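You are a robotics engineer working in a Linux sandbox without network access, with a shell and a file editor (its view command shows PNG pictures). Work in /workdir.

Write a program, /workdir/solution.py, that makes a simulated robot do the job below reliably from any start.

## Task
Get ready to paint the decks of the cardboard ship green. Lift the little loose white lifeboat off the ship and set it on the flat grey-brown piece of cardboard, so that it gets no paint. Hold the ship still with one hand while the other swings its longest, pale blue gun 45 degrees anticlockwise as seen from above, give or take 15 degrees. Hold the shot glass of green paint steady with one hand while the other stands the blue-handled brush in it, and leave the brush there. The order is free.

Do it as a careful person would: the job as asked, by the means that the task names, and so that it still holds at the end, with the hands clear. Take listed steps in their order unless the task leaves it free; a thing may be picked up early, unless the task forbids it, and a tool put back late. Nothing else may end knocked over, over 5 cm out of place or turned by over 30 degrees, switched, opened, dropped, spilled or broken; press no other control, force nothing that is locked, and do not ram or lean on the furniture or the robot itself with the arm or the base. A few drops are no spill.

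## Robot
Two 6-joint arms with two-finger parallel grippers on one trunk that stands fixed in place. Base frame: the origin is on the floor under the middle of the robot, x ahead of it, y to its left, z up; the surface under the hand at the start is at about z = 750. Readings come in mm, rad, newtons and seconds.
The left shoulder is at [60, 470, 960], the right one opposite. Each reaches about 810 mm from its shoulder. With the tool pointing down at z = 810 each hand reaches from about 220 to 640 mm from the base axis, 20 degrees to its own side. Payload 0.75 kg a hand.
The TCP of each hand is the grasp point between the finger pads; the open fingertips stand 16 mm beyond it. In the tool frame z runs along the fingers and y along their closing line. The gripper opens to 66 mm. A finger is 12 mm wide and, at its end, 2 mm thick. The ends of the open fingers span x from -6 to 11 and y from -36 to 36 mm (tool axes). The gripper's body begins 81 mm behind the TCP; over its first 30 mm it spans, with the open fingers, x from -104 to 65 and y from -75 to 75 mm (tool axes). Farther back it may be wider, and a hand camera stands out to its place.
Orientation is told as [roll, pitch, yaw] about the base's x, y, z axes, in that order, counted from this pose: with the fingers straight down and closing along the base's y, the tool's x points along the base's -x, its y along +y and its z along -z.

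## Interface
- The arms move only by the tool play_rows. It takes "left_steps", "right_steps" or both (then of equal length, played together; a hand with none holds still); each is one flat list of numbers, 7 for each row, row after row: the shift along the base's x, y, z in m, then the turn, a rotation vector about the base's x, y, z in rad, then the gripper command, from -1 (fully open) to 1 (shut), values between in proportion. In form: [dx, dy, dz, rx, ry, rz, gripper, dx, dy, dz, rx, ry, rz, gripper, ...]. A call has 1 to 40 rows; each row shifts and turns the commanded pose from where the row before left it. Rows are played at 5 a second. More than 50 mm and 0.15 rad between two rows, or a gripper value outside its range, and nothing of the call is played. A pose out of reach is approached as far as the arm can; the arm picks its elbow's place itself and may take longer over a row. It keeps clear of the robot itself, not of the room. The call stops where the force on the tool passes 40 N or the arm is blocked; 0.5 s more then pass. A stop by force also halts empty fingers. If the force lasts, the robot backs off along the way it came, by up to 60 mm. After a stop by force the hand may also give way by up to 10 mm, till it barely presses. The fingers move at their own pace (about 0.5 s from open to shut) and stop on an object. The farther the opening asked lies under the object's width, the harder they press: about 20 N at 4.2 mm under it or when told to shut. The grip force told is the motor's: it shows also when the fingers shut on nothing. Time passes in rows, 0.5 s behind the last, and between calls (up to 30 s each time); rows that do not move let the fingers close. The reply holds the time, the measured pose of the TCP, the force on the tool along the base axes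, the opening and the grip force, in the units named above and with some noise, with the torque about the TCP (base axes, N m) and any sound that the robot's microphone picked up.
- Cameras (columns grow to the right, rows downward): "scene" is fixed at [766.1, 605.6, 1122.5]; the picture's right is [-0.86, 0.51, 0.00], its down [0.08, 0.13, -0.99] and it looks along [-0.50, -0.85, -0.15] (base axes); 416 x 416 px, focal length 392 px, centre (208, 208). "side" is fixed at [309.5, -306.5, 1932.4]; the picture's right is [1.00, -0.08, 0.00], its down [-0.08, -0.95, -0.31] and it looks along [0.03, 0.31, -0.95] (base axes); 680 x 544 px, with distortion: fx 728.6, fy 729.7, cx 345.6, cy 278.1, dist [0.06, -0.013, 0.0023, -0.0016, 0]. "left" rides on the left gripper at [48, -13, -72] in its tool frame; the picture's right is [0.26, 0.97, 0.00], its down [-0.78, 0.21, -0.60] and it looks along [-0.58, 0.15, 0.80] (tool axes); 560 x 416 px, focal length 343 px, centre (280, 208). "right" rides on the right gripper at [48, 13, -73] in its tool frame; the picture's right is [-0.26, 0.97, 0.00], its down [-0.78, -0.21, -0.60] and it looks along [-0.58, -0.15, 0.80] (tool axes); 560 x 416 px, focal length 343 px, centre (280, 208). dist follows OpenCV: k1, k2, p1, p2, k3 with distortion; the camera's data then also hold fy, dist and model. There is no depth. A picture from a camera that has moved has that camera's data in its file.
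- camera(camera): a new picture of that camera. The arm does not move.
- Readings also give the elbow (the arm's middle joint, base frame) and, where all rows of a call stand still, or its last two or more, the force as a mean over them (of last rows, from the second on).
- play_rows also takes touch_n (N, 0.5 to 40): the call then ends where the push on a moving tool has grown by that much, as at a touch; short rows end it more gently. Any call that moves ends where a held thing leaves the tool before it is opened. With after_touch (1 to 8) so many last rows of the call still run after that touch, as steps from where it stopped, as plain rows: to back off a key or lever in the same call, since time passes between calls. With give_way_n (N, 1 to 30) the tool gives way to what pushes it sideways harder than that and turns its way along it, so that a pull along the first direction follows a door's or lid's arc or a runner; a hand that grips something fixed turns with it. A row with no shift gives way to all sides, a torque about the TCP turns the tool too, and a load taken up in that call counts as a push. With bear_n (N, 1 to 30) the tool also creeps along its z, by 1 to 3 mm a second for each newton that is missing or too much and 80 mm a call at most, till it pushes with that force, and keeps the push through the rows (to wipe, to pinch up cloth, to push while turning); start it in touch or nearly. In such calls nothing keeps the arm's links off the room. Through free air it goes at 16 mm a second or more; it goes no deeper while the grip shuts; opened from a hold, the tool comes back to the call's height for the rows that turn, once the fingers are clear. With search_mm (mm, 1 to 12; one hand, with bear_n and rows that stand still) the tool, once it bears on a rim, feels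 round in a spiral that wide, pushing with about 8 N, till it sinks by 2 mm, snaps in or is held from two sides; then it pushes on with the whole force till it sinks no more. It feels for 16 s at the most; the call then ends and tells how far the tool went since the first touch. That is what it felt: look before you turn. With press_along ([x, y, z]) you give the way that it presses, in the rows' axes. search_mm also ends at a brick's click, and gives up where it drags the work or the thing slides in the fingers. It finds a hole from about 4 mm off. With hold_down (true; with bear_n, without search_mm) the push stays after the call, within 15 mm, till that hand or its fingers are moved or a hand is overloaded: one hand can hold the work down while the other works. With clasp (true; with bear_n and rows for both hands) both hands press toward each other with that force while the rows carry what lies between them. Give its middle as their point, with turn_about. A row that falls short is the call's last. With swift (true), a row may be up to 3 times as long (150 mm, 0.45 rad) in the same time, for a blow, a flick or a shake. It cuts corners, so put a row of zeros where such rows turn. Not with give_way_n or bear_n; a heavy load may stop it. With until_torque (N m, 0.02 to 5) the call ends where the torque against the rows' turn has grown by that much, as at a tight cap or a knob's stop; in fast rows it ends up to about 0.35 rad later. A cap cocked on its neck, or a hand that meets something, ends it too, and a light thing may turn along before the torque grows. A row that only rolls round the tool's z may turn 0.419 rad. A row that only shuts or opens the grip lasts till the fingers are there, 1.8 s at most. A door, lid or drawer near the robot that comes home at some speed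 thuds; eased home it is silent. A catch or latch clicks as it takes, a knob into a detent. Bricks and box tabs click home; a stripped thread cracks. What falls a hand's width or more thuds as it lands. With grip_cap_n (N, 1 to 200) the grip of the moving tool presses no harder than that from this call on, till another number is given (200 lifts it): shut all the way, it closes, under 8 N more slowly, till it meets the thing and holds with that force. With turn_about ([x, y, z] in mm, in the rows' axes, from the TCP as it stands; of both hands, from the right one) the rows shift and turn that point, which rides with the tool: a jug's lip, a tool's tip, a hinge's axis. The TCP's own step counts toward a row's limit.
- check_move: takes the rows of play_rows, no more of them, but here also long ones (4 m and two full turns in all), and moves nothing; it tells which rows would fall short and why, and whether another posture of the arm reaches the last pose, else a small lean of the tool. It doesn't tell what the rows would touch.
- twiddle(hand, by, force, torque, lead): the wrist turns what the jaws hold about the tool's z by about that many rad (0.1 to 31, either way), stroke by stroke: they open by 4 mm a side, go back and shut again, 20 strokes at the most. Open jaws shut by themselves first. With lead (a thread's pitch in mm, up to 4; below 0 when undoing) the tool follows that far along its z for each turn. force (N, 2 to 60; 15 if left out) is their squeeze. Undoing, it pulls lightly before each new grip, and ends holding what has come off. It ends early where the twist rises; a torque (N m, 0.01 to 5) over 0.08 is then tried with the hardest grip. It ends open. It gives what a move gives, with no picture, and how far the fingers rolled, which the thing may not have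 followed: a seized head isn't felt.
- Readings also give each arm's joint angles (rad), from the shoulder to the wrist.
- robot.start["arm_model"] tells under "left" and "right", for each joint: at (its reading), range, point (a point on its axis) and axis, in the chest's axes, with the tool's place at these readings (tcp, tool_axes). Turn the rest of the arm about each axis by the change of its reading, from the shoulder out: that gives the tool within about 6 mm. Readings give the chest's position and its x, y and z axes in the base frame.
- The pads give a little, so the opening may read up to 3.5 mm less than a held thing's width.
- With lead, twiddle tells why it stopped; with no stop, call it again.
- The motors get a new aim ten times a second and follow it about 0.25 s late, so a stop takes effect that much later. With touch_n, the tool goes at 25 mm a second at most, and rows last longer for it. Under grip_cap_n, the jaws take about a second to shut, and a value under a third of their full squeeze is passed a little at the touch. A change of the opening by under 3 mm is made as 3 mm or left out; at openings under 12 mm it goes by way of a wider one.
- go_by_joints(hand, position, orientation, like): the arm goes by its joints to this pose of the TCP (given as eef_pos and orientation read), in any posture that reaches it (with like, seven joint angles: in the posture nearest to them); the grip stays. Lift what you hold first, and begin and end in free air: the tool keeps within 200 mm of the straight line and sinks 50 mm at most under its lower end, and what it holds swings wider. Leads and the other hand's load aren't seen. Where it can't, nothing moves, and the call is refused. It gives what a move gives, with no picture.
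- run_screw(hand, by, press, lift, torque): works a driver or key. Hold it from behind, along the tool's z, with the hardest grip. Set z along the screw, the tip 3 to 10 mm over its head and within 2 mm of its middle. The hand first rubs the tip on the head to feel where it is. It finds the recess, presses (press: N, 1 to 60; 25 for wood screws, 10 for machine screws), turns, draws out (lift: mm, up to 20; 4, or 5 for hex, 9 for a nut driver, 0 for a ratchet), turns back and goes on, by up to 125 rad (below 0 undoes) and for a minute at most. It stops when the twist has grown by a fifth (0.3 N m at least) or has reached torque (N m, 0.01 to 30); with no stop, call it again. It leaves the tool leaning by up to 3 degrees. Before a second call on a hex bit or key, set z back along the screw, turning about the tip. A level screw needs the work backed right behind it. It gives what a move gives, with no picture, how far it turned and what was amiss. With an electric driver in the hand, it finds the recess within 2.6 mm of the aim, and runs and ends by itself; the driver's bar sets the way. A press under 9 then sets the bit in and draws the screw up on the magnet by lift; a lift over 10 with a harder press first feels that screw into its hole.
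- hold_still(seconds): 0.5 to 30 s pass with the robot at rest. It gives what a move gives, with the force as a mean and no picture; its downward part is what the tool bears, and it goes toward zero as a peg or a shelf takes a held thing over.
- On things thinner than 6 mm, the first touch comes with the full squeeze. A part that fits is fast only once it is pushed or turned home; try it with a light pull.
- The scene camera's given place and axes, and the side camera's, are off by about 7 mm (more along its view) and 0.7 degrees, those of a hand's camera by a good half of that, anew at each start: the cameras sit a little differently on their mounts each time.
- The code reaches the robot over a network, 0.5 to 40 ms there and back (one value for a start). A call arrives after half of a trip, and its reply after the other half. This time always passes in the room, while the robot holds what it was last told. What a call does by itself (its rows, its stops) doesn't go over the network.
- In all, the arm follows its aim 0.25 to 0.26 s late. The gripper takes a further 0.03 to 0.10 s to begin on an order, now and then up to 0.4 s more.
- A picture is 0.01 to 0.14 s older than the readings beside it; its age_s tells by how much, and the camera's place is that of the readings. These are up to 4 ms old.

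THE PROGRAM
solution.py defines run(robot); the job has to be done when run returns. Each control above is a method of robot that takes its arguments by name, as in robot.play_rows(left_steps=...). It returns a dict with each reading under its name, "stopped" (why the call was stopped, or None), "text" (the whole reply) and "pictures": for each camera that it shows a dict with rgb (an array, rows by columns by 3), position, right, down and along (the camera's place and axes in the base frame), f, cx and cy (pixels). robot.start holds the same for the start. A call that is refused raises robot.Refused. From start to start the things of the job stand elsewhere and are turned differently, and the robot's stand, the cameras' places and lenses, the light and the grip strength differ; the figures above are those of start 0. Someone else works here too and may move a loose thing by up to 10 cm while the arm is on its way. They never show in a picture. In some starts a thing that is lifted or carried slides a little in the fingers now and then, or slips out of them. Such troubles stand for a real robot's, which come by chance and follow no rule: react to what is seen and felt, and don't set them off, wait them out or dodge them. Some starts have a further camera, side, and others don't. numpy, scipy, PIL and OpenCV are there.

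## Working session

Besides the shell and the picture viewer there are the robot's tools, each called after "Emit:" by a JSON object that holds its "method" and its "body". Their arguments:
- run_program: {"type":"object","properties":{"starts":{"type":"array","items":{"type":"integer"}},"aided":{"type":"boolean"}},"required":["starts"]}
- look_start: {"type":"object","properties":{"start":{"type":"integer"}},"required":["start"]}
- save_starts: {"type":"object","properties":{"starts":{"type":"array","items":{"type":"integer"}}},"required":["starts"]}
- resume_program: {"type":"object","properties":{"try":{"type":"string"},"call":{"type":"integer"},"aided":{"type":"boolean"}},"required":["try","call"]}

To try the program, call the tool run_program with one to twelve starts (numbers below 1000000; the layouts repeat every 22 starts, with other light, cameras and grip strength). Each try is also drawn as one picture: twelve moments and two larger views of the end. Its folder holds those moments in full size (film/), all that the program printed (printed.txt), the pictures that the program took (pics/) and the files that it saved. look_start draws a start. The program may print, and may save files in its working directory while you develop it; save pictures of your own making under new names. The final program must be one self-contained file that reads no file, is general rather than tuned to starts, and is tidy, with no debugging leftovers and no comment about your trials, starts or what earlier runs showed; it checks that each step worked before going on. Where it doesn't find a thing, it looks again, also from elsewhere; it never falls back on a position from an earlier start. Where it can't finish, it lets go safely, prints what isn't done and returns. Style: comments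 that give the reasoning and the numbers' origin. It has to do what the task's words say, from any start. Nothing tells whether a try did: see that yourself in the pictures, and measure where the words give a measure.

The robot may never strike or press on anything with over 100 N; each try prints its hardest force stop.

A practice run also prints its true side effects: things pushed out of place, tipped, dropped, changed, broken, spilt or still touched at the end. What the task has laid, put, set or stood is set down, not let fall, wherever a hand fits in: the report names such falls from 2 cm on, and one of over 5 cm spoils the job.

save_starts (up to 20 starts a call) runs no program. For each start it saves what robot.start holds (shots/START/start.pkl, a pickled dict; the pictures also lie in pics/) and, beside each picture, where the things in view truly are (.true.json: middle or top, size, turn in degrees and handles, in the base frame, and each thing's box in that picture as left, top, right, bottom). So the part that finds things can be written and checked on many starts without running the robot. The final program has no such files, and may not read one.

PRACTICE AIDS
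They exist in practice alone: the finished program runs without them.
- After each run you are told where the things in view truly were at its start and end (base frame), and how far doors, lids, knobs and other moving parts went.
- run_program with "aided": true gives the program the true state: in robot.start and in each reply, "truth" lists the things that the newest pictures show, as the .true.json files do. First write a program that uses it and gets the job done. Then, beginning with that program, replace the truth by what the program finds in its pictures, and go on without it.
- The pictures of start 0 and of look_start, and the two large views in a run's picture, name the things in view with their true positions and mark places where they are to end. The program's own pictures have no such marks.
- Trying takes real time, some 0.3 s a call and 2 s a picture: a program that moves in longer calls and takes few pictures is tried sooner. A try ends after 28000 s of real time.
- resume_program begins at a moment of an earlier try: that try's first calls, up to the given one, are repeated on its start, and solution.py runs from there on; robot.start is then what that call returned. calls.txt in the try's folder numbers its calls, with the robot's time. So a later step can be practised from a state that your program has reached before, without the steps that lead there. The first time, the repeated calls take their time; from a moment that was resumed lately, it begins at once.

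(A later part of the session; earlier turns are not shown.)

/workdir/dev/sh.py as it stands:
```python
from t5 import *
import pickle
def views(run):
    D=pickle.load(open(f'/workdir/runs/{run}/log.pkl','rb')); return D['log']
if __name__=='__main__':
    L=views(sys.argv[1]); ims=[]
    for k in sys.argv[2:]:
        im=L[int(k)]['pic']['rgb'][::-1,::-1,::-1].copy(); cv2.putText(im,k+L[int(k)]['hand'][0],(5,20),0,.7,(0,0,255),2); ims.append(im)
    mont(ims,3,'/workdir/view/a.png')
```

View /workdir/view/a.png

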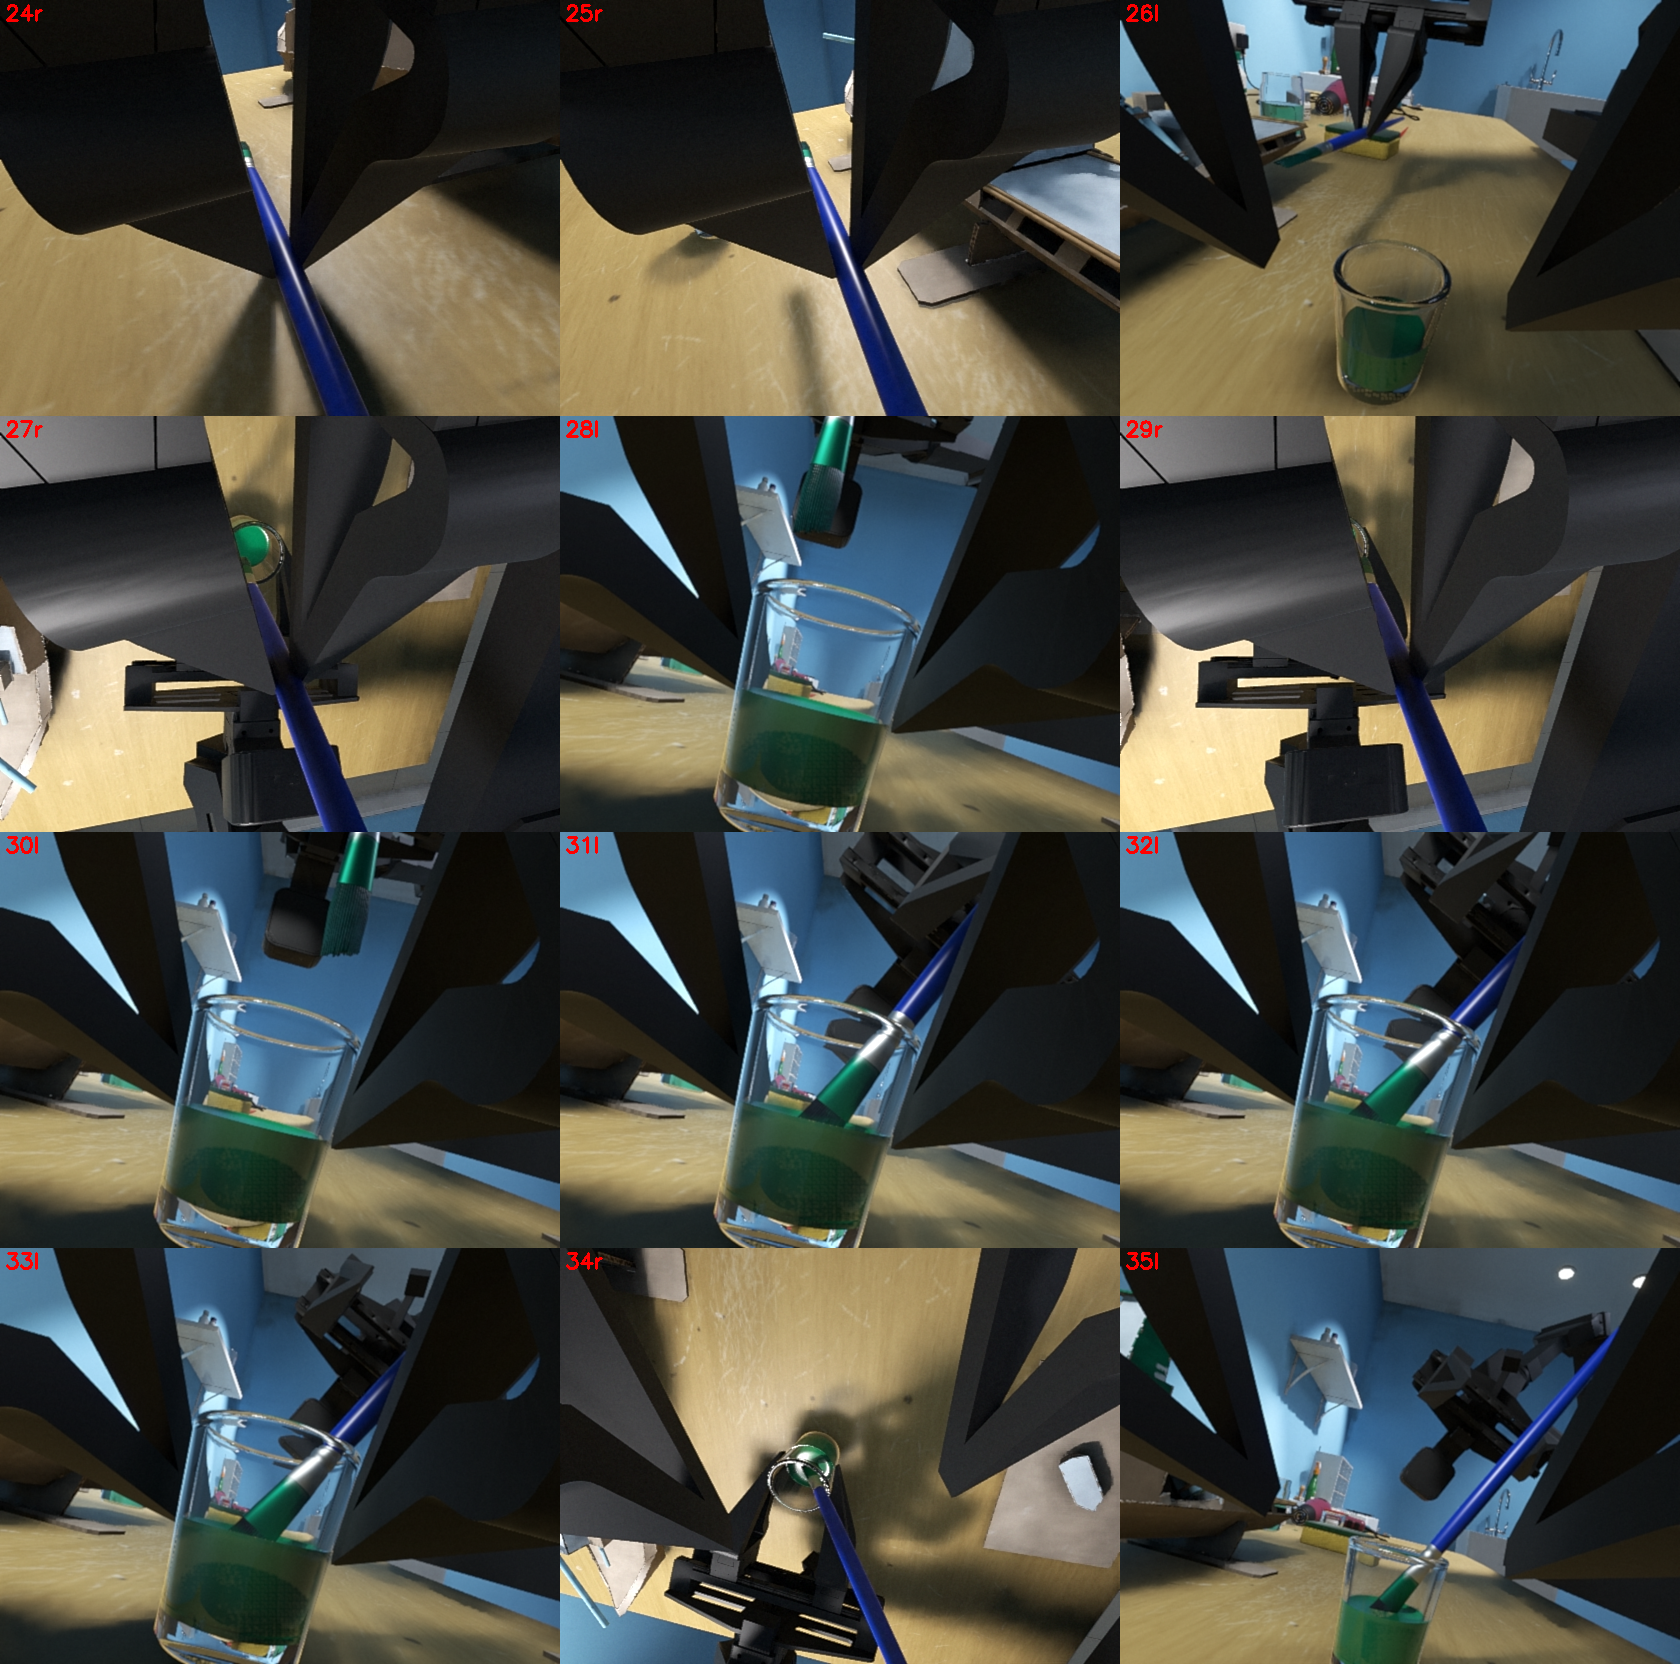

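```bash
cd /workdir/dev && python sh.py 014_start7 22 23 25 26 27 28 29 30 32; for s in 1 2 4 10; do echo == $s; cat ../runs/014_start$s/dev.txt; done
```

```text
== 1
 12:ship f0.78 d[-0.2 -0.7] -0
 12:lifeboat f0.52 d[-1.8 -0.3] 5
 13:ship f0.69 d[-0.7 -0.3] -0
 13:lifeboat f0.48 d[-0.5 -0.1] 3
 approach right [ 0.2 -0.1 -0.4] bias [-0.1 -0.1 -0.2]
 hold lifeboat 15.1
 14:panel s0.32 s0.32 d[ 4. -4.] 0
 hold lifeboat 15.1
 approach right [-0.4 -0.5 -0.2] bias [0. 0. 0.]
 15:lifeboat f0.79 d[-0.7  4.8] 113
 15:panel s0.77 s0.77 d[-2.  2.] 0
 16:ship f0.64 d[1. 1.] 0
 17:ship f0.45 d[ 1.5 -0.6] -1
 approach right [0.2 0.6 1.7] bias [ 0. -0.  0.]
 hold ship 22.6
 18:gun f0.38 s0.36 f0.18 f0.82 f0.82 d[ 1.5 -1.9] 0
 approach left [-0.7  0.4 -0.4] bias [0.5 0.1 0.4]
 19:gun f0.53 f0.65 f0.65 d[0.1 0.9] -2
 20:brush s0.64 f0.69 f0.78 d[-0.3 -0.4] 0
 21:brush s0.53 f0.65 f0.72 d[ 3.  -0.7] 0
 approach right [ 0.2  0.  -0.3] bias [-0.1  0.1 -0. ]
 hold brush 6.2
 hold brush 6.2
 24:glass s0.82 f0.79 d[-2.  2.] 0
 approach left [ 0.8  0.9 -0.5] bias [0.5 0.1 0.1]
 hold glass 39.0
 in hand [-1.1 -0.   0. ] 0.44
 approach right [-0.8 -0.4 -1.7] bias [-0.2 -0.2 -0.3]
 approach right [ 1.  -0.3  0.8] bias [-0.2 -0.2 -0.3]
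All three steps are done and checked.
== 2
 12:ship f0.74 d[-0.2 -1.5] -0
 12:lifeboat f0.51 d[-1.5 -0.4] 8
 13:ship f0.73 d[-4. -0.] 0
 13:lifeboat f0.43 d[-0.3  0.4] -4
 approach right [-0.9  0.5 -0.2] bias [-0.1 -0.1 -0.5]
 hold lifeboat 15.1
 14:panel s0.31 s0.28 d[ 0.8 -1.2] 0
 hold lifeboat 15.1
 approach right [-0.7  0.2  0.2] bias [0. 0. 0.]
 15:lifeboat f0.76 d[-0.9  2.5] 125
 15:panel s0.77 s0.77 d[ 0.8 -1.2] 0
 16:ship f0.65 d[ 5.3 -0.5] -0
 17:ship f0.46 d[-4.   0.5] -0
 approach right [-0.3 -0.5 -0.9] bias [0. 0. 0.]
 hold ship 22.8
 18:gun f0.37 s0.36 f0.26 f0.81 f0.82 d[-2.9 -2.4] 1
 approach left [ 0.4 -1.1  1.1] bias [0.1 0.4 0. ]
 19:gun f0.59 f0.71 f0.71 d[ 2.8 -1.4] 0
 20:brush s0.66 f0.69 f0.83 d[1.  0.4] -0
 21:brush s0.59 f0.70 f0.70 d[ 4.  -0.5] 0
 approach right [-0.5 -0.7 -0.6] bias [-0.   0.7  0.2]
 hold brush 6.2
 hold brush 6.2
 24:glass s0.66 f0.82 d[-1.2  1.2] 0
 approach left [-0.4  0.5 -0.5] bias [0.1 0.1 0.1]
 hold glass 38.9
 in hand [-1.6 -5.4  0. ] 0.38
 approach right [0.9 0.1 1.1] bias [-0. -0. -0.]
 approach right [ 0.9 -0.3  1.6] bias [-0. -0. -0.]
All three steps are done and checked.
== 4
 12:ship f0.71 d[-0.5 -1. ] -0
 12:lifeboat f0.61 d[-1.1 -1. ] 8
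 13:ship f0.71 d[-3.7  0.8] 1
 13:lifeboat f0.53 d[-0.8  1.4] -3
 approach right [-1.2 -0.7 -0.9] bias [-0.3 -0.1 -0.3]
 hold lifeboat 15.2
 14:panel s0.36 s0.36 d[1.2 0.8] 0
 hold lifeboat 15.2
 approach right [0.8 0.7 0.1] bias [0. 0. 0.]
 15:lifeboat f0.84 d[-1.4  2.7] 121
 15:panel s0.71 s0.70 d[-2.3 -1.6] 0
 16:ship f0.68 d[ 3.8 -0.5] -0
 17:ship f0.42 s0.33 f0.07 NONE
 18:ship f0.66 d[ 0.5 -0.3] -0
 19:ship f0.40 s0.33 f-0.05 NONE
 20:ship f0.67 d[0. 0.] -0
 21:ship f0.48 d[-2.8  0.2] 0
 approach right [-1.3  0.1  0. ] bias [0. 0. 0.]
 hold ship 22.4
 22:gun f0.37 s0.36 f0.20 f0.82 f0.82 d[-2.7 -0.9] 0
 approach left [-0.5  0.1  0. ] bias [ 0.  -0.2 -0.2]
 23:gun f0.58 f0.70 f0.70 d[ 2.6 -1.9] 2
 24:brush s0.53 f0.17 NONE
 25:brush s0.62 f0.62 f0.62 d[-1.   0.6] 0
 26:brush s0.49 f0.68 f0.56 d[ 3.8 -0.1] -0
 approach right [-0.2 -0.2  0.6] bias [-0.2  0.   0.1]
 hold brush 6.5
 hold brush 6.5
 29:glass s0.68 f0.79 d[0.  2.2] 0
 approach left [ 0.1  1.  -1.1] bias [-0.3 -0.2  0.1]
 hold glass 38.8
 in hand [-3.8 -1.1  0. ] 0.43
 approach right [ 0.   0.2 -0.3] bias [-0.3  0.1  0.2]
 approach right [-0.4 -0.1  1.3] bias [-0.3  0.1  0.2]
All three steps are done and checked.
== 10
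 12:ship f0.85 d[-2.2  1.2] 0
 12:lifeboat f0.51 d[-1.7  0.1] 7
 13:ship f0.67 d[-0.5 -1.7] -0
 13:lifeboat f0.66 d[ 26.1 -16.1] -9
 14:ship f0.66 d[ 2.  -0.5] 0
 14:lifeboat f0.65 d[ 0.5 -0. ] 0
 15:ship f0.65 d[0.5 0. ] 0
 15:lifeboat f0.64 d[-0.1  0. ] -1
 approach right [-0.1  0.3 -0.4] bias [-0.4  0.2 -0.3]
 hold lifeboat 15.1
 16:panel s0.47 s0.47 d[-3.  -2.9] 0
 hold lifeboat 15.1
 approach right [0.6 1.3 0.7] bias [0. 0. 0.]
 17:lifeboat f0.78 d[-2.2  4. ] 110
 17:panel s0.81 s0.81 d[2.2 0.1] 0
 18:ship f0.64 d[3.  1.2] -1
 19:ship f0.58 d[-1.2 -0. ] 0
 approach right [ 0.5 -1.2 -0.5] bias [ 0. -0.  0.]
 hold ship 22.3
 20:gun f0.41 s0.37 f0.20 f0.81 f0.81 d[ 1.5 -1.2] -4
 approach left [ 1.1 -0.2 -0.1] bias [-0.1  0.2 -0.1]
 21:gun f0.58 f0.74 f0.74 d[-0.2 -1.2] 3
 22:brush s0.64 f0.75 f1.00 d[-0.5 -1.3] 0
 23:brush s0.54 f0.64 f0.75 d[ 1.2 -0.7] 0
 approach right [ 0.  -0.3  0. ] bias [-0.7  0.6 -0.1]
 hold brush 6.5
 hold brush 6.5
 26:glass s0.87 f0.83 d[3.  1.2] 0
 approach left [-0.8 -0.1 -1.1] bias [-0.3 -0.4 -0.1]
 hold glass 38.5
 in hand [1.1 1.1 0. ] 0.44
 approach right [-0.9  0.2  0.2] bias [-0.1  0.2  0.1]
 approach right [ 0.5  0.  -0.3] bias [-0.1  0.2  0.1]
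All three steps are done and checked.
```

View /workdir/view/a.png

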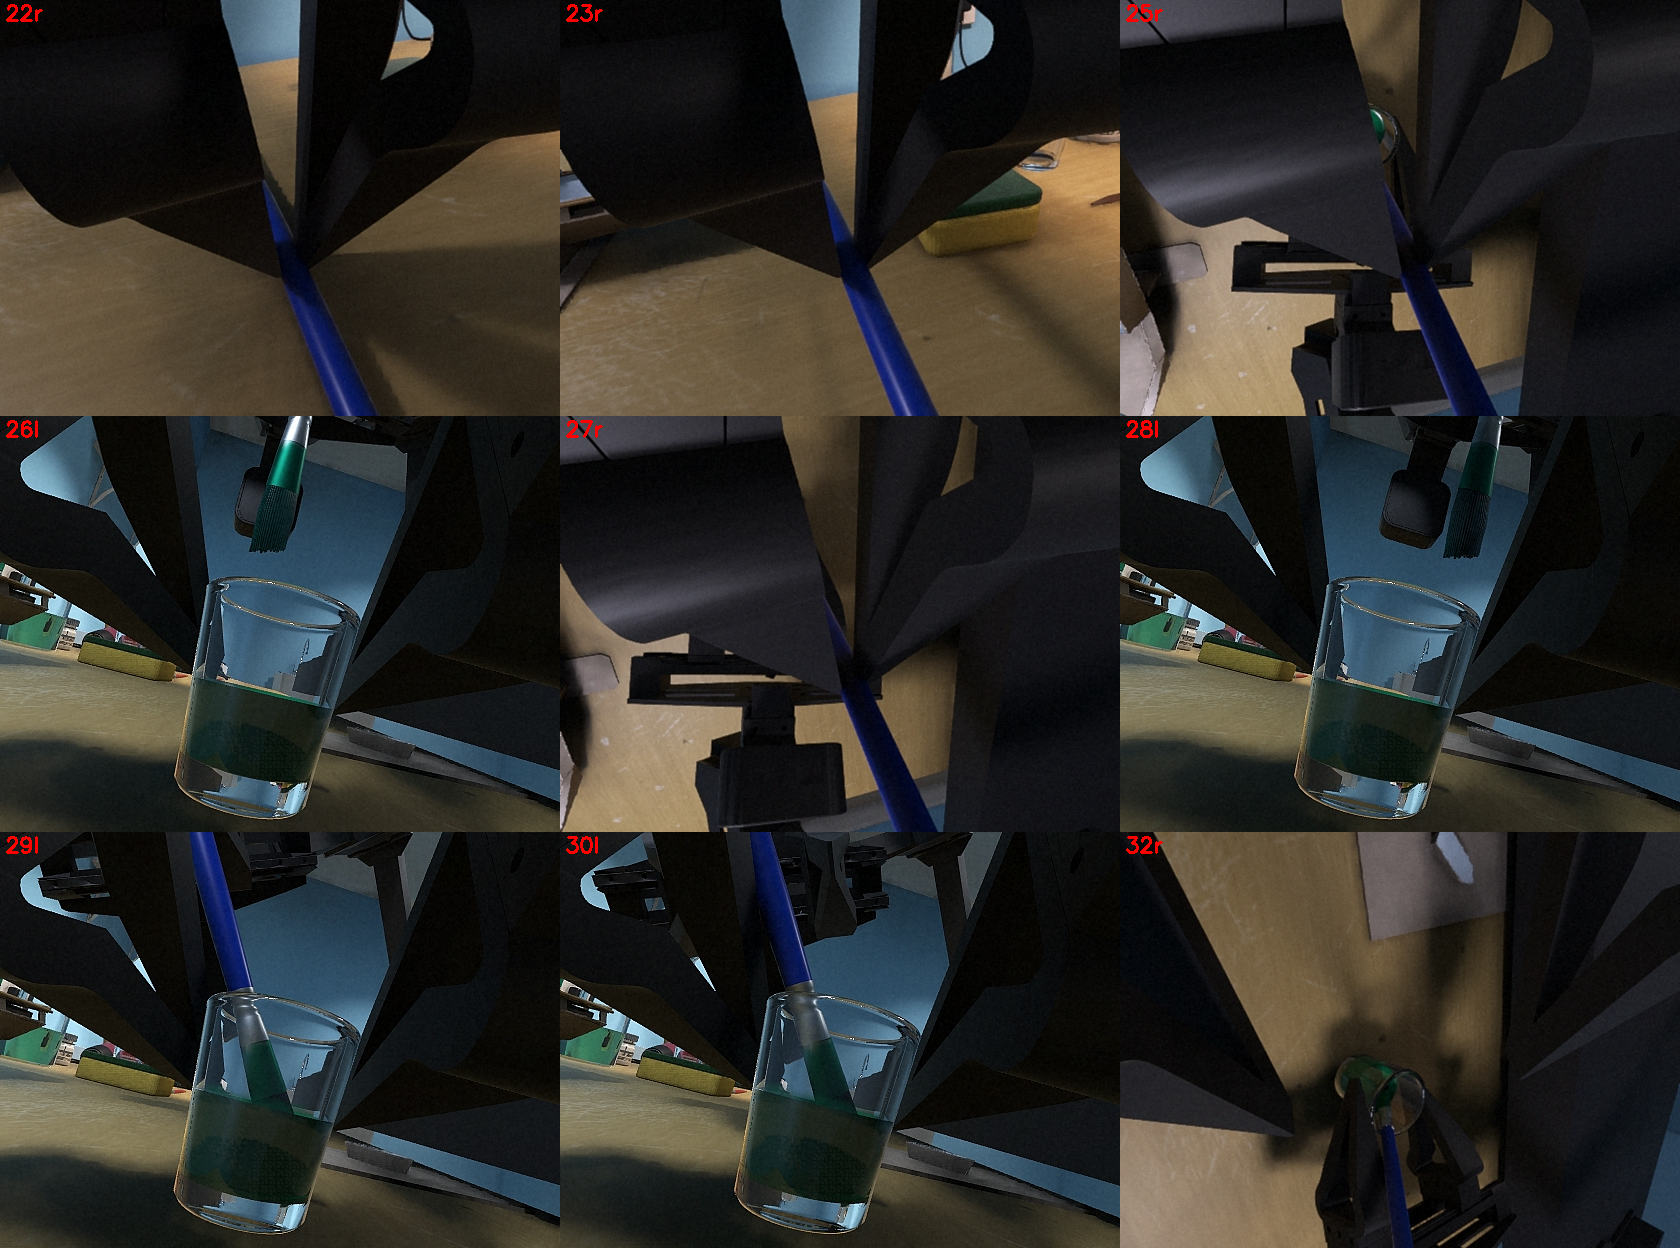

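Emit:
{"method": "run_program", "body": {"starts": [3,5,6,8,9,11,12,13,14,15,16,17], "aided": true}}

```text
start 3: the program ran to its end; ended at 402 s after 261 calls; force stops 1, the hardest at 40 N; side effects: none; picture: runs/015_start3/film.png
truly, at the start (base frame, mm): lifeboat middle [570.0, -218.0, 806.0], turned -90.0 degrees; cardboard test panel middle [239.0, -58.0, 751.0], turned -139.0 degrees; cardboard ship middle [585.0, -66.0, 843.0], turned -96.0 degrees; gun turret middle [593.0, 21.0, 849.0], turned to 0.0 degrees (shut 0.0, open 70.0); shot glass of paint middle [425.0, 103.0, 775.0], turned 3.0 degrees; flat paint brush middle [408.0, -245.0, 754.0], turned 73.0 degrees; red flag middle [584.0, -88.0, 938.0], turned -96.0 degrees
truly, at the end (base frame, mm): lifeboat middle [241.0, -58.0, 757.0], turned -50.0 degrees; cardboard test panel middle [241.0, -57.0, 751.0], turned -139.0 degrees; cardboard ship middle [587.0, -65.0, 843.0], turned -96.0 degrees; gun turret middle [585.0, 19.0, 849.0], turned to 46.6 degrees (shut 0.0, open 70.0); shot glass of paint middle [429.0, 102.0, 775.0], turned 3.0 degrees; flat paint brush middle [378.0, 98.0, 869.0], turned 8.0 degrees; sponge middle [505.0, -425.0, 766.0]; round paint brush middle [465.0, -596.0, 753.0], turned 88.0 degrees; empty shot glass middle [540.0, -525.0, 775.0], turned -90.0 degrees; red paint pot cap middle [560.0, -615.0, 798.0], turned -90.0 degrees; red paint pot middle [560.0, -615.0, 775.0], turned -90.0 degrees
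truly, parts that move: gun turret turns from 0 (shut) to 70 (open) degrees: 0 at the start, -0.1 to 46.6 on the way, 46.6 at the end; lamp arm turns from 0 (shut) to 35 (open) degrees: 0 at the start, 0 to 0 on the way, 0 at the end
Trouble: the left arm was stopped (stopped in row 1 (left hand): the force on the tool passed its limit at 40 N (the readings are from after the stop); the commanded pose is now the measured one)
All three steps are done and checked.

start 5: the program ran to its end; ended at 363 s after 238 calls; force stops 0; side effects: none; picture: runs/015_start5/film.png
truly, at the start (base frame, mm): lifeboat middle [520.0, -118.0, 806.0], turned -90.0 degrees; cardboard test panel middle [270.0, -147.0, 751.0], turned -169.0 degrees; cardboard ship middle [535.0, 34.0, 843.0], turned -96.0 degrees; gun turret middle [543.0, 121.0, 849.0], turned to 0.0 degrees (shut 0.0, open 70.0); shot glass of paint middle [336.0, 113.0, 775.0], turned -11.0 degrees; flat paint brush middle [409.0, -113.0, 754.0], turned 83.0 degrees; red flag middle [534.0, 12.0, 938.0], turned -96.0 degrees; sponge middle [455.0, -325.0, 766.0]
truly, at the end (base frame, mm): lifeboat middle [271.0, -144.0, 757.0], turned -71.0 degrees; cardboard test panel middle [270.0, -147.0, 751.0], turned -169.0 degrees; cardboard ship middle [535.0, 35.0, 843.0], turned -96.0 degrees; gun turret middle [533.0, 118.0, 849.0], turned to 47.2 degrees (shut 0.0, open 70.0); shot glass of paint middle [339.0, 112.0, 775.0], turned -10.0 degrees; flat paint brush middle [287.0, 101.0, 867.0], turned 13.0 degrees; round paint brush middle [415.0, -496.0, 753.0], turned 88.0 degrees; red paint pot cap middle [510.0, -515.0, 798.0], turned -90.0 degrees; empty shot glass middle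 [490.0, -425.0, 775.0], turned -90.0 degrees; red paint pot middle [510.0, -515.0, 775.0], turned -90.0 degrees; sponge middle [455.0, -325.0, 766.0]; dryer switch middle [515.0, -716.0, 800.0], slid to -0.0 (shut 0.0, open 22.0); grey paint pot cap middle [620.0, -500.0, 798.0], turned -90.0 degrees; rinse jar middle [590.0, -360.0, 792.0], turned -90.0 degrees
truly, parts that move: gun turret turns from 0 (shut) to 70 (open) degrees: 0 at the start, -0.2 to 47.2 on the way, 47.2 at the end; dryer switch slides from 0 (shut) to 22 (open) mm: -0 at the start, -0 to -0 on the way, -0 at the end; lamp arm turns from 0 (shut) to 35 (open) degrees: 0 at the start, 0 to 0 on the way, 0 at the end
All three steps are done and checked.

start 6: the program ran to its end; ended at 340 s after 224 calls; force stops 0; side effects: none; picture: runs/015_start6/film.png
truly, at the start (base frame, mm): lifeboat middle [520.0, -168.0, 806.0], turned -90.0 degrees; cardboard test panel middle [233.0, -1.0, 751.0], turned -168.0 degrees; cardboard ship middle [535.0, -16.0, 843.0], turned -96.0 degrees; gun turret middle [543.0, 71.0, 849.0], turned to 0.0 degrees (shut 0.0, open 70.0); shot glass of paint middle [357.0, 138.0, 775.0], turned -162.0 degrees; flat paint brush middle [409.0, -163.0, 754.0], turned 83.0 degrees; red flag middle [534.0, -38.0, 938.0], turned -96.0 degrees; sponge middle [455.0, -375.0, 766.0]
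truly, at the end (base frame, mm): lifeboat middle [235.0, 1.0, 757.0], turned -53.0 degrees; cardboard test panel middle [233.0, -1.0, 751.0], turned -168.0 degrees; cardboard ship middle [536.0, -14.0, 843.0], turned -96.0 degrees; gun turret middle [534.0, 69.0, 849.0], turned to 44.4 degrees (shut 0.0, open 70.0); shot glass of paint middle [361.0, 138.0, 775.0], turned -162.0 degrees; flat paint brush middle [309.0, 128.0, 868.0], turned 10.0 degrees; round paint brush middle [415.0, -546.0, 753.0], turned 88.0 degrees; red paint pot cap middle [510.0, -565.0, 798.0], turned -90.0 degrees; empty shot glass middle [490.0, -475.0, 775.0], turned -90.0 degrees; sponge middle [455.0, -375.0, 766.0]; red paint pot middle [510.0, -565.0, 775.0], turned -90.0 degrees; rinse jar middle [590.0, -410.0, 792.0], turned -90.0 degrees; grey paint pot cap middle [620.0, -550.0, 798.0], turned -90.0 degrees
truly, parts that move: gun turret turns from 0 (shut) to 70 (open) degrees: 0 at the start, 0 to 44.4 on the way, 44.4 at the end; lamp arm turns from 0 (shut) to 35 (open) degrees: 0 at the start, 0 to 0 on the way, 0 at the end
All three steps are done and checked.

start 8: the program ran to its end; ended at 350 s after 229 calls; force stops 0; side effects: none; picture: runs/015_start8/film.png
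truly, at the start (base frame, mm): lifeboat middle [570.0, -168.0, 806.0], turned -90.0 degrees; cardboard test panel middle [280.0, -97.0, 751.0], turned -38.0 degrees; cardboard ship middle [585.0, -16.0, 843.0], turned -96.0 degrees; gun turret middle [593.0, 71.0, 849.0], turned to 0.0 degrees (shut 0.0, open 70.0); shot glass of paint middle [402.0, 108.0, 775.0], turned 14.0 degrees; flat paint brush middle [425.0, -131.0, 754.0], turned -95.0 degrees; red flag middle [584.0, -38.0, 938.0], turned -96.0 degrees; sponge middle [505.0, -375.0, 766.0]
truly, at the end (base frame, mm): lifeboat middle [279.0, -96.0, 757.0], turned -60.0 degrees; cardboard test panel middle [280.0, -97.0, 751.0], turned -38.0 degrees; cardboard ship middle [585.0, -15.0, 843.0], turned -95.0 degrees; gun turret middle [583.0, 69.0, 849.0], turned to 42.8 degrees (shut 0.0, open 70.0); shot glass of paint middle [407.0, 107.0, 775.0], turned 15.0 degrees; flat paint brush middle [355.0, 101.0, 867.0], turned 8.0 degrees; round paint brush middle [465.0, -546.0, 753.0], turned 88.0 degrees; sponge middle [505.0, -375.0, 766.0]; empty shot glass middle [540.0, -475.0, 775.0], turned -90.0 degrees; red paint pot cap middle [560.0, -565.0, 798.0], turned -90.0 degrees; red paint pot middle [560.0, -565.0, 775.0], turned -90.0 degrees
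truly, parts that move: gun turret turns from 0 (shut) to 70 (open) degrees: 0 at the start, 0 to 42.8 on the way, 42.8 at the end; lamp arm turns from 0 (shut) to 35 (open) degrees: 0 at the start, 0 to 0 on the way, 0 at the end
All three steps are done and checked.

start 9: the program ran to its end; ended at 540 s after 367 calls; force stops 0; side effects: lifeboat doesn't lie flat; picture: runs/015_start9/film.png
truly, at the start (base frame, mm): lifeboat middle [570.0, -118.0, 806.0], turned -90.0 degrees; cardboard test panel middle [228.0, 25.0, 751.0], turned 53.0 degrees; cardboard ship middle [585.0, 34.0, 843.0], turned -96.0 degrees; gun turret middle [593.0, 121.0, 849.0], turned to 0.0 degrees (shut 0.0, open 70.0); shot glass of paint middle [369.0, 161.0, 775.0], turned 179.0 degrees; flat paint brush middle [408.0, -10.0, 754.0], turned 80.0 degrees; red flag middle [584.0, 12.0, 938.0], turned -96.0 degrees
truly, at the end (base frame, mm): lifeboat middle [219.0, 94.0, 757.0], turned -45.0 degrees; cardboard test panel middle [227.0, 22.0, 751.0], turned 54.0 degrees; cardboard ship middle [584.0, 34.0, 843.0], turned -97.0 degrees; gun turret middle [584.0, 118.0, 849.0], turned to 41.9 degrees (shut 0.0, open 70.0); shot glass of paint middle [371.0, 161.0, 775.0], turned 179.0 degrees; flat paint brush middle [319.0, 152.0, 868.0], turned 9.0 degrees; round paint brush middle [465.0, -496.0, 753.0], turned 88.0 degrees; red paint pot cap middle [560.0, -515.0, 798.0], turned -90.0 degrees; empty shot glass middle [540.0, -425.0, 775.0], turned -90.0 degrees; sponge middle [505.0, -325.0, 766.0]; red paint pot middle [560.0, -515.0, 775.0], turned -90.0 degrees
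truly, parts that move: gun turret turns from 0 (shut) to 70 (open) degrees: 0 at the start, -0.2 to 42 on the way, 41.9 at the end; lamp arm turns from 0 (shut) to 35 (open) degrees: 0 at the start, 0 to 0 on the way, 0 at the end
Trouble: the lifeboat is not seen to lie within the cardboard's edges
Trouble: the lifeboat is not seen to lie within the cardboard's edges
Trouble: the lifeboat is not seen to lie within the cardboard's edges
Trouble: the lifeboat is never where it was seen before
Not done: the lifeboat is not on the cardboard.

start 11: the program ran to its end; ended at 344 s after 225 calls; force stops 0; side effects: none; picture: runs/015_start11/film.png
truly, at the start (base frame, mm): lifeboat middle [520.0, -168.0, 806.0], turned -90.0 degrees; cardboard test panel middle [264.0, -170.0, 751.0], turned 32.0 degrees; cardboard ship middle [535.0, -16.0, 843.0], turned -96.0 degrees; gun turret middle [543.0, 71.0, 849.0], turned to 0.0 degrees (shut 0.0, open 70.0); shot glass of paint middle [370.0, 14.0, 775.0], turned -143.0 degrees; flat paint brush middle [410.0, -163.0, 754.0], turned 83.0 degrees; red flag middle [534.0, -38.0, 938.0], turned -96.0 degrees; sponge middle [455.0, -375.0, 766.0]
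truly, at the end (base frame, mm): lifeboat middle [263.0, -167.0, 757.0], turned -65.0 degrees; cardboard test panel middle [264.0, -170.0, 751.0], turned 32.0 degrees; cardboard ship middle [535.0, -14.0, 843.0], turned -96.0 degrees; gun turret middle [532.0, 69.0, 849.0], turned to 47.3 degrees (shut 0.0, open 70.0); shot glass of paint middle [373.0, 13.0, 775.0], turned -143.0 degrees; flat paint brush middle [320.0, 13.0, 868.0], turned -1.0 degrees; round paint brush middle [415.0, -546.0, 753.0], turned 88.0 degrees; red paint pot cap middle [510.0, -565.0, 798.0], turned -90.0 degrees; empty shot glass middle [490.0, -475.0, 775.0], turned -90.0 degrees; sponge middle [455.0, -375.0, 766.0]; red paint pot middle [510.0, -565.0, 775.0], turned -90.0 degrees; rinse jar middle [590.0, -410.0, 792.0], turned -90.0 degrees; lamp arm middle [634.0, 369.0, 1353.0], turned to 0.0 degrees (shut 0.0, open 35.0); grey paint pot cap middle [620.0, -550.0, 798.0], turned -90.0 degrees
truly, parts that move: gun turret turns from 0 (shut) to 70 (open) degrees: 0 at the start, 0 to 47.3 on the way, 47.3 at the end; lamp arm turns from 0 (shut) to 35 (open) degrees: 0 at the start, 0 to 0 on the way, 0 at the end
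All three steps are done and checked.

start 12: the program ran to its end; ended at 350 s after 226 calls; force stops 0; side effects: none; picture: runs/015_start12/film.png
truly, at the start (base frame, mm): lifeboat middle [570.0, -118.0, 806.0], turned -90.0 degrees; cardboard test panel middle [269.0, -11.0, 751.0], turned -137.0 degrees; cardboard ship middle [585.0, 34.0, 843.0], turned -96.0 degrees; gun turret middle [593.0, 121.0, 849.0], turned to 0.0 degrees (shut 0.0, open 70.0); shot glass of paint middle [447.0, 119.0, 775.0], turned -80.0 degrees; flat paint brush middle [397.0, -104.0, 754.0], turned 85.0 degrees; dryer switch middle [565.0, -716.0, 800.0], slid to -0.0 (shut 0.0, open 22.0); red flag middle [584.0, 12.0, 938.0], turned -96.0 degrees; red paint pot cap middle [560.0, -515.0, 798.0], turned -90.0 degrees; round paint brush middle [465.0, -496.0, 753.0], turned 88.0 degrees; hair dryer middle [586.0, -673.0, 778.0], turned -90.0 degrees; red paint pot middle [560.0, -515.0, 775.0], turned -90.0 degrees; empty shot glass middle [540.0, -425.0, 775.0], turned -90.0 degrees
truly, at the end (base frame, mm): lifeboat middle [266.0, -10.0, 757.0], turned -58.0 degrees; cardboard test panel middle [269.0, -11.0, 751.0], turned -137.0 degrees; cardboard ship middle [585.0, 35.0, 843.0], turned -96.0 degrees; gun turret middle [582.0, 118.0, 849.0], turned to 45.9 degrees (shut 0.0, open 70.0); shot glass of paint middle [456.0, 118.0, 775.0], turned -79.0 degrees; flat paint brush middle [404.0, 134.0, 866.0], turned -17.0 degrees; round paint brush middle [465.0, -496.0, 753.0], turned 88.0 degrees; red paint pot cap middle [560.0, -515.0, 798.0], turned -90.0 degrees; empty shot glass middle [540.0, -425.0, 775.0], turned -90.0 degrees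; sponge middle [505.0, -325.0, 766.0]; red paint pot middle [560.0, -515.0, 775.0], turned -90.0 degrees
truly, parts that move: gun turret turns from 0 (shut) to 70 (open) degrees: 0 at the start, -0.1 to 45.9 on the way, 45.9 at the end; dryer switch slides from 0 (shut) to 22 (open) mm: -0 at the start, -0 to -0 on the way, -0 at the end; lamp arm turns from 0 (shut) to 35 (open) degrees: 0 at the start, 0 to 0 on the way, 0 at the end
All three steps are done and checked.

start 13: the program ran to its end; ended at 668 s after 454 calls; force stops 0; side effects: none; picture: runs/015_start13/film.png
truly, at the start (base frame, mm): lifeboat middle [520.0, -168.0, 806.0], turned -90.0 degrees; cardboard test panel middle [243.0, 45.0, 751.0], turned 110.0 degrees; cardboard ship middle [535.0, -16.0, 843.0], turned -96.0 degrees; gun turret middle [543.0, 71.0, 849.0], turned to 0.0 degrees (shut 0.0, open 70.0); shot glass of paint middle [362.0, 30.0, 775.0], turned -172.0 degrees; flat paint brush middle [388.0, -180.0, 754.0], turned 102.0 degrees; red flag middle [534.0, -38.0, 938.0], turned -96.0 degrees; sponge middle [455.0, -375.0, 766.0]
truly, at the end (base frame, mm): lifeboat middle [242.0, 43.0, 757.0], turned -53.0 degrees; cardboard test panel middle [243.0, 44.0, 751.0], turned 110.0 degrees; cardboard ship middle [534.0, -14.0, 843.0], turned -96.0 degrees; gun turret middle [533.0, 69.0, 849.0], turned to 45.0 degrees (shut 0.0, open 70.0); shot glass of paint middle [362.0, 29.0, 775.0], turned -172.0 degrees; flat paint brush middle [310.0, 28.0, 868.0], turned 2.0 degrees; round paint brush middle [415.0, -546.0, 753.0], turned 88.0 degrees; red paint pot cap middle [510.0, -565.0, 798.0], turned -90.0 degrees; empty shot glass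 middle [490.0, -475.0, 775.0], turned -90.0 degrees; sponge middle [455.0, -375.0, 766.0]; red paint pot middle [510.0, -565.0, 775.0], turned -90.0 degrees; rinse jar middle [590.0, -410.0, 792.0], turned -90.0 degrees; grey paint pot cap middle [620.0, -550.0, 798.0], turned -90.0 degrees
truly, parts that move: gun turret turns from 0 (shut) to 70 (open) degrees: 0 at the start, -0.3 to 45 on the way, 45 at the end; lamp arm turns from 0 (shut) to 35 (open) degrees: 0 at the start, 0 to 0 on the way, 0 at the end
Trouble: the lifeboat is never where it was seen before
Trouble: the ship is never where it was seen before
Trouble: the ship is never where it was seen before
Trouble: the ship is never where it was seen before
All three steps are done and checked.

start 14: the program ran to its end; ended at 474 s after 304 calls; force stops 0; side effects: none; picture: runs/015_start14/film.png
truly, at the start (base frame, mm): lifeboat middle [520.0, -168.0, 806.0], turned -90.0 degrees; cardboard test panel middle [292.0, -221.0, 751.0], turned 12.0 degrees; cardboard ship middle [535.0, -16.0, 843.0], turned -96.0 degrees; gun turret middle [543.0, 71.0, 849.0], turned to 0.0 degrees (shut 0.0, open 70.0); shot glass of paint middle [401.0, 63.0, 775.0], turned -28.0 degrees; flat paint brush middle [410.0, -163.0, 754.0], turned 83.0 degrees; red flag middle [534.0, -38.0, 938.0], turned -96.0 degrees; sponge middle [455.0, -375.0, 766.0]
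truly, at the end (base frame, mm): lifeboat middle [293.0, -221.0, 757.0], turned -76.0 degrees; cardboard test panel middle [292.0, -221.0, 751.0], turned 12.0 degrees; cardboard ship middle [536.0, -14.0, 843.0], turned -95.0 degrees; gun turret middle [533.0, 70.0, 849.0], turned to 43.7 degrees (shut 0.0, open 70.0); shot glass of paint middle [405.0, 63.0, 775.0], turned -24.0 degrees; flat paint brush middle [351.0, 63.0, 867.0], turned 1.0 degrees; round paint brush middle [415.0, -546.0, 753.0], turned 88.0 degrees; red paint pot cap middle [510.0, -565.0, 798.0], turned -90.0 degrees; empty shot glass middle [490.0, -475.0, 775.0], turned -90.0 degrees; sponge middle [455.0, -375.0, 766.0]; red paint pot middle [510.0, -565.0, 775.0], turned -90.0 degrees; lamp arm middle [634.0, 369.0, 1353.0], turned to 0.0 degrees (shut 0.0, open 35.0); rinse jar middle [590.0, -410.0, 792.0], turned -90.0 degrees; grey paint pot cap middle [620.0, -550.0, 798.0], turned -90.0 degrees
truly, parts that move: gun turret turns from 0 (shut) to 70 (open) degrees: 0 at the start, -0.4 to 43.7 on the way, 43.7 at the end; lamp arm turns from 0 (shut) to 35 (open) degrees: 0 at the start, 0 to 0 on the way, 0 at the end
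Trouble: the lifeboat is not seen to lie within the cardboard's edges
All three steps are done and checked.

start 15: the program ran to its end; ended at 358 s after 237 calls; force stops 0; side effects: none; picture: runs/015_start15/film.png
truly, at the start (base frame, mm): lifeboat middle [570.0, -118.0, 806.0], turned -90.0 degrees; cardboard test panel middle [273.0, -124.0, 751.0], turned -81.0 degrees; cardboard ship middle [585.0, 34.0, 843.0], turned -96.0 degrees; gun turret middle [593.0, 121.0, 849.0], turned to 0.0 degrees (shut 0.0, open 70.0); shot glass of paint middle [375.0, 48.0, 775.0], turned 33.0 degrees; flat paint brush middle [463.0, -129.0, 754.0], turned 91.0 degrees; red flag middle [584.0, 12.0, 938.0], turned -96.0 degrees
truly, at the end (base frame, mm): lifeboat middle [272.0, -124.0, 757.0], turned -67.0 degrees; cardboard test panel middle [273.0, -124.0, 751.0], turned -81.0 degrees; cardboard ship middle [585.0, 35.0, 843.0], turned -97.0 degrees; gun turret middle [584.0, 118.0, 849.0], turned to 45.8 degrees (shut 0.0, open 70.0); shot glass of paint middle [378.0, 47.0, 775.0], turned 34.0 degrees; flat paint brush middle [435.0, 53.0, 865.0], turned -173.0 degrees; round paint brush middle [465.0, -496.0, 753.0], turned 88.0 degrees; red paint pot cap middle [560.0, -515.0, 798.0], turned -90.0 degrees; empty shot glass middle [540.0, -425.0, 775.0], turned -90.0 degrees; red paint pot middle [560.0, -515.0, 775.0], turned -90.0 degrees; sponge middle [505.0, -325.0, 766.0]
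truly, parts that move: gun turret turns from 0 (shut) to 70 (open) degrees: 0 at the start, -0.3 to 45.8 on the way, 45.8 at the end; lamp arm turns from 0 (shut) to 35 (open) degrees: 0 at the start, 0 to 0 on the way, 0 at the end
All three steps are done and checked.

start 16: the program ran to its end; ended at 359 s after 235 calls; force stops 0; side effects: none; picture: runs/015_start16/film.png
truly, at the start (base frame, mm): lifeboat middle [520.0, -118.0, 806.0], turned -90.0 degrees; cardboard test panel middle [255.0, -182.0, 751.0], turned -40.0 degrees; cardboard ship middle [535.0, 34.0, 843.0], turned -96.0 degrees; gun turret middle [543.0, 121.0, 849.0], turned to 0.0 degrees (shut 0.0, open 70.0); shot glass of paint middle [402.0, 130.0, 775.0], turned -58.0 degrees; flat paint brush middle [383.0, -61.0, 754.0], turned 89.0 degrees; red flag middle [534.0, 12.0, 938.0], turned -96.0 degrees
truly, at the end (base frame, mm): lifeboat middle [253.0, -183.0, 757.0], turned -70.0 degrees; cardboard test panel middle [255.0, -182.0, 751.0], turned -40.0 degrees; cardboard ship middle [535.0, 34.0, 843.0], turned -96.0 degrees; gun turret middle [533.0, 118.0, 849.0], turned to 44.8 degrees (shut 0.0, open 70.0); shot glass of paint middle [404.0, 129.0, 775.0], turned -58.0 degrees; flat paint brush middle [352.0, 121.0, 868.0], turned 10.0 degrees; round paint brush middle [415.0, -496.0, 753.0], turned 88.0 degrees; red paint pot cap middle [510.0, -515.0, 798.0], turned -90.0 degrees; empty shot glass middle [490.0, -425.0, 775.0], turned -90.0 degrees; red paint pot middle [510.0, -515.0, 775.0], turned -90.0 degrees; sponge middle [455.0, -325.0, 766.0]; lamp arm middle [634.0, 418.0, 1353.0], turned to 0.0 degrees (shut 0.0, open 35.0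); grey paint pot cap middle [620.0, -500.0, 798.0], turned -90.0 degrees; rinse jar middle [590.0, -360.0, 792.0], turned -90.0 degrees
truly, parts that move: gun turret turns from 0 (shut) to 70 (open) degrees: 0 at the start, -0.4 to 44.8 on the way, 44.8 at the end; lamp arm turns from 0 (shut) to 35 (open) degrees: 0 at the start, 0 to 0 on the way, 0 at the end
All three steps are done and checked.

start 17: the program ran to its end; ended at 692 s after 461 calls; force stops 0; side effects: lifeboat doesn't lie flat; picture: runs/015_start17/film.png
truly, at the start (base frame, mm): lifeboat middle [570.0, -118.0, 806.0], turned -90.0 degrees; cardboard test panel middle [258.0, 78.0, 751.0], turned 65.0 degrees; cardboard ship middle [585.0, 34.0, 843.0], turned -96.0 degrees; gun turret middle [593.0, 121.0, 849.0], turned to 0.0 degrees (shut 0.0, open 70.0); shot glass of paint middle [398.0, 113.0, 775.0], turned -75.0 degrees; flat paint brush middle [444.0, -147.0, 754.0], turned 76.0 degrees; red flag middle [584.0, 12.0, 938.0], turned -96.0 degrees
truly, at the end (base frame, mm): lifeboat middle [590.0, -92.0, 806.0], turned -89.0 degrees; cardboard test panel middle [258.0, 78.0, 751.0], turned 65.0 degrees; cardboard ship middle [585.0, 35.0, 843.0], turned -96.0 degrees; gun turret middle [582.0, 119.0, 849.0], turned to 46.1 degrees (shut 0.0, open 70.0); shot glass of paint middle [400.0, 113.0, 775.0], turned -75.0 degrees; flat paint brush middle [346.0, 132.0, 863.0], turned -18.0 degrees; round paint brush middle [465.0, -496.0, 753.0], turned 88.0 degrees; red paint pot cap middle [560.0, -515.0, 798.0], turned -90.0 degrees; empty shot glass middle [540.0, -425.0, 775.0], turned -90.0 degrees; sponge middle [505.0, -325.0, 766.0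]; red paint pot middle [560.0, -515.0, 775.0], turned -90.0 degrees
truly, parts that move: gun turret turns from 0 (shut) to 70 (open) degrees: 0 at the start, -0.3 to 46.1 on the way, 46.1 at the end; lamp arm turns from 0 (shut) to 35 (open) degrees: 0 at the start, 0 to 0 on the way, 0 at the end
Trouble: the right arm was stopped (stopped in row 6 (right hand): the held thing left the tool; the commanded pose is now the measured one)
Trouble: the lifeboat is never where it was seen before
Trouble: the lifeboat is not to be seen
Trouble: the lifeboat is never where it was seen before
Not done: the lifeboat is not on the cardboard.
```

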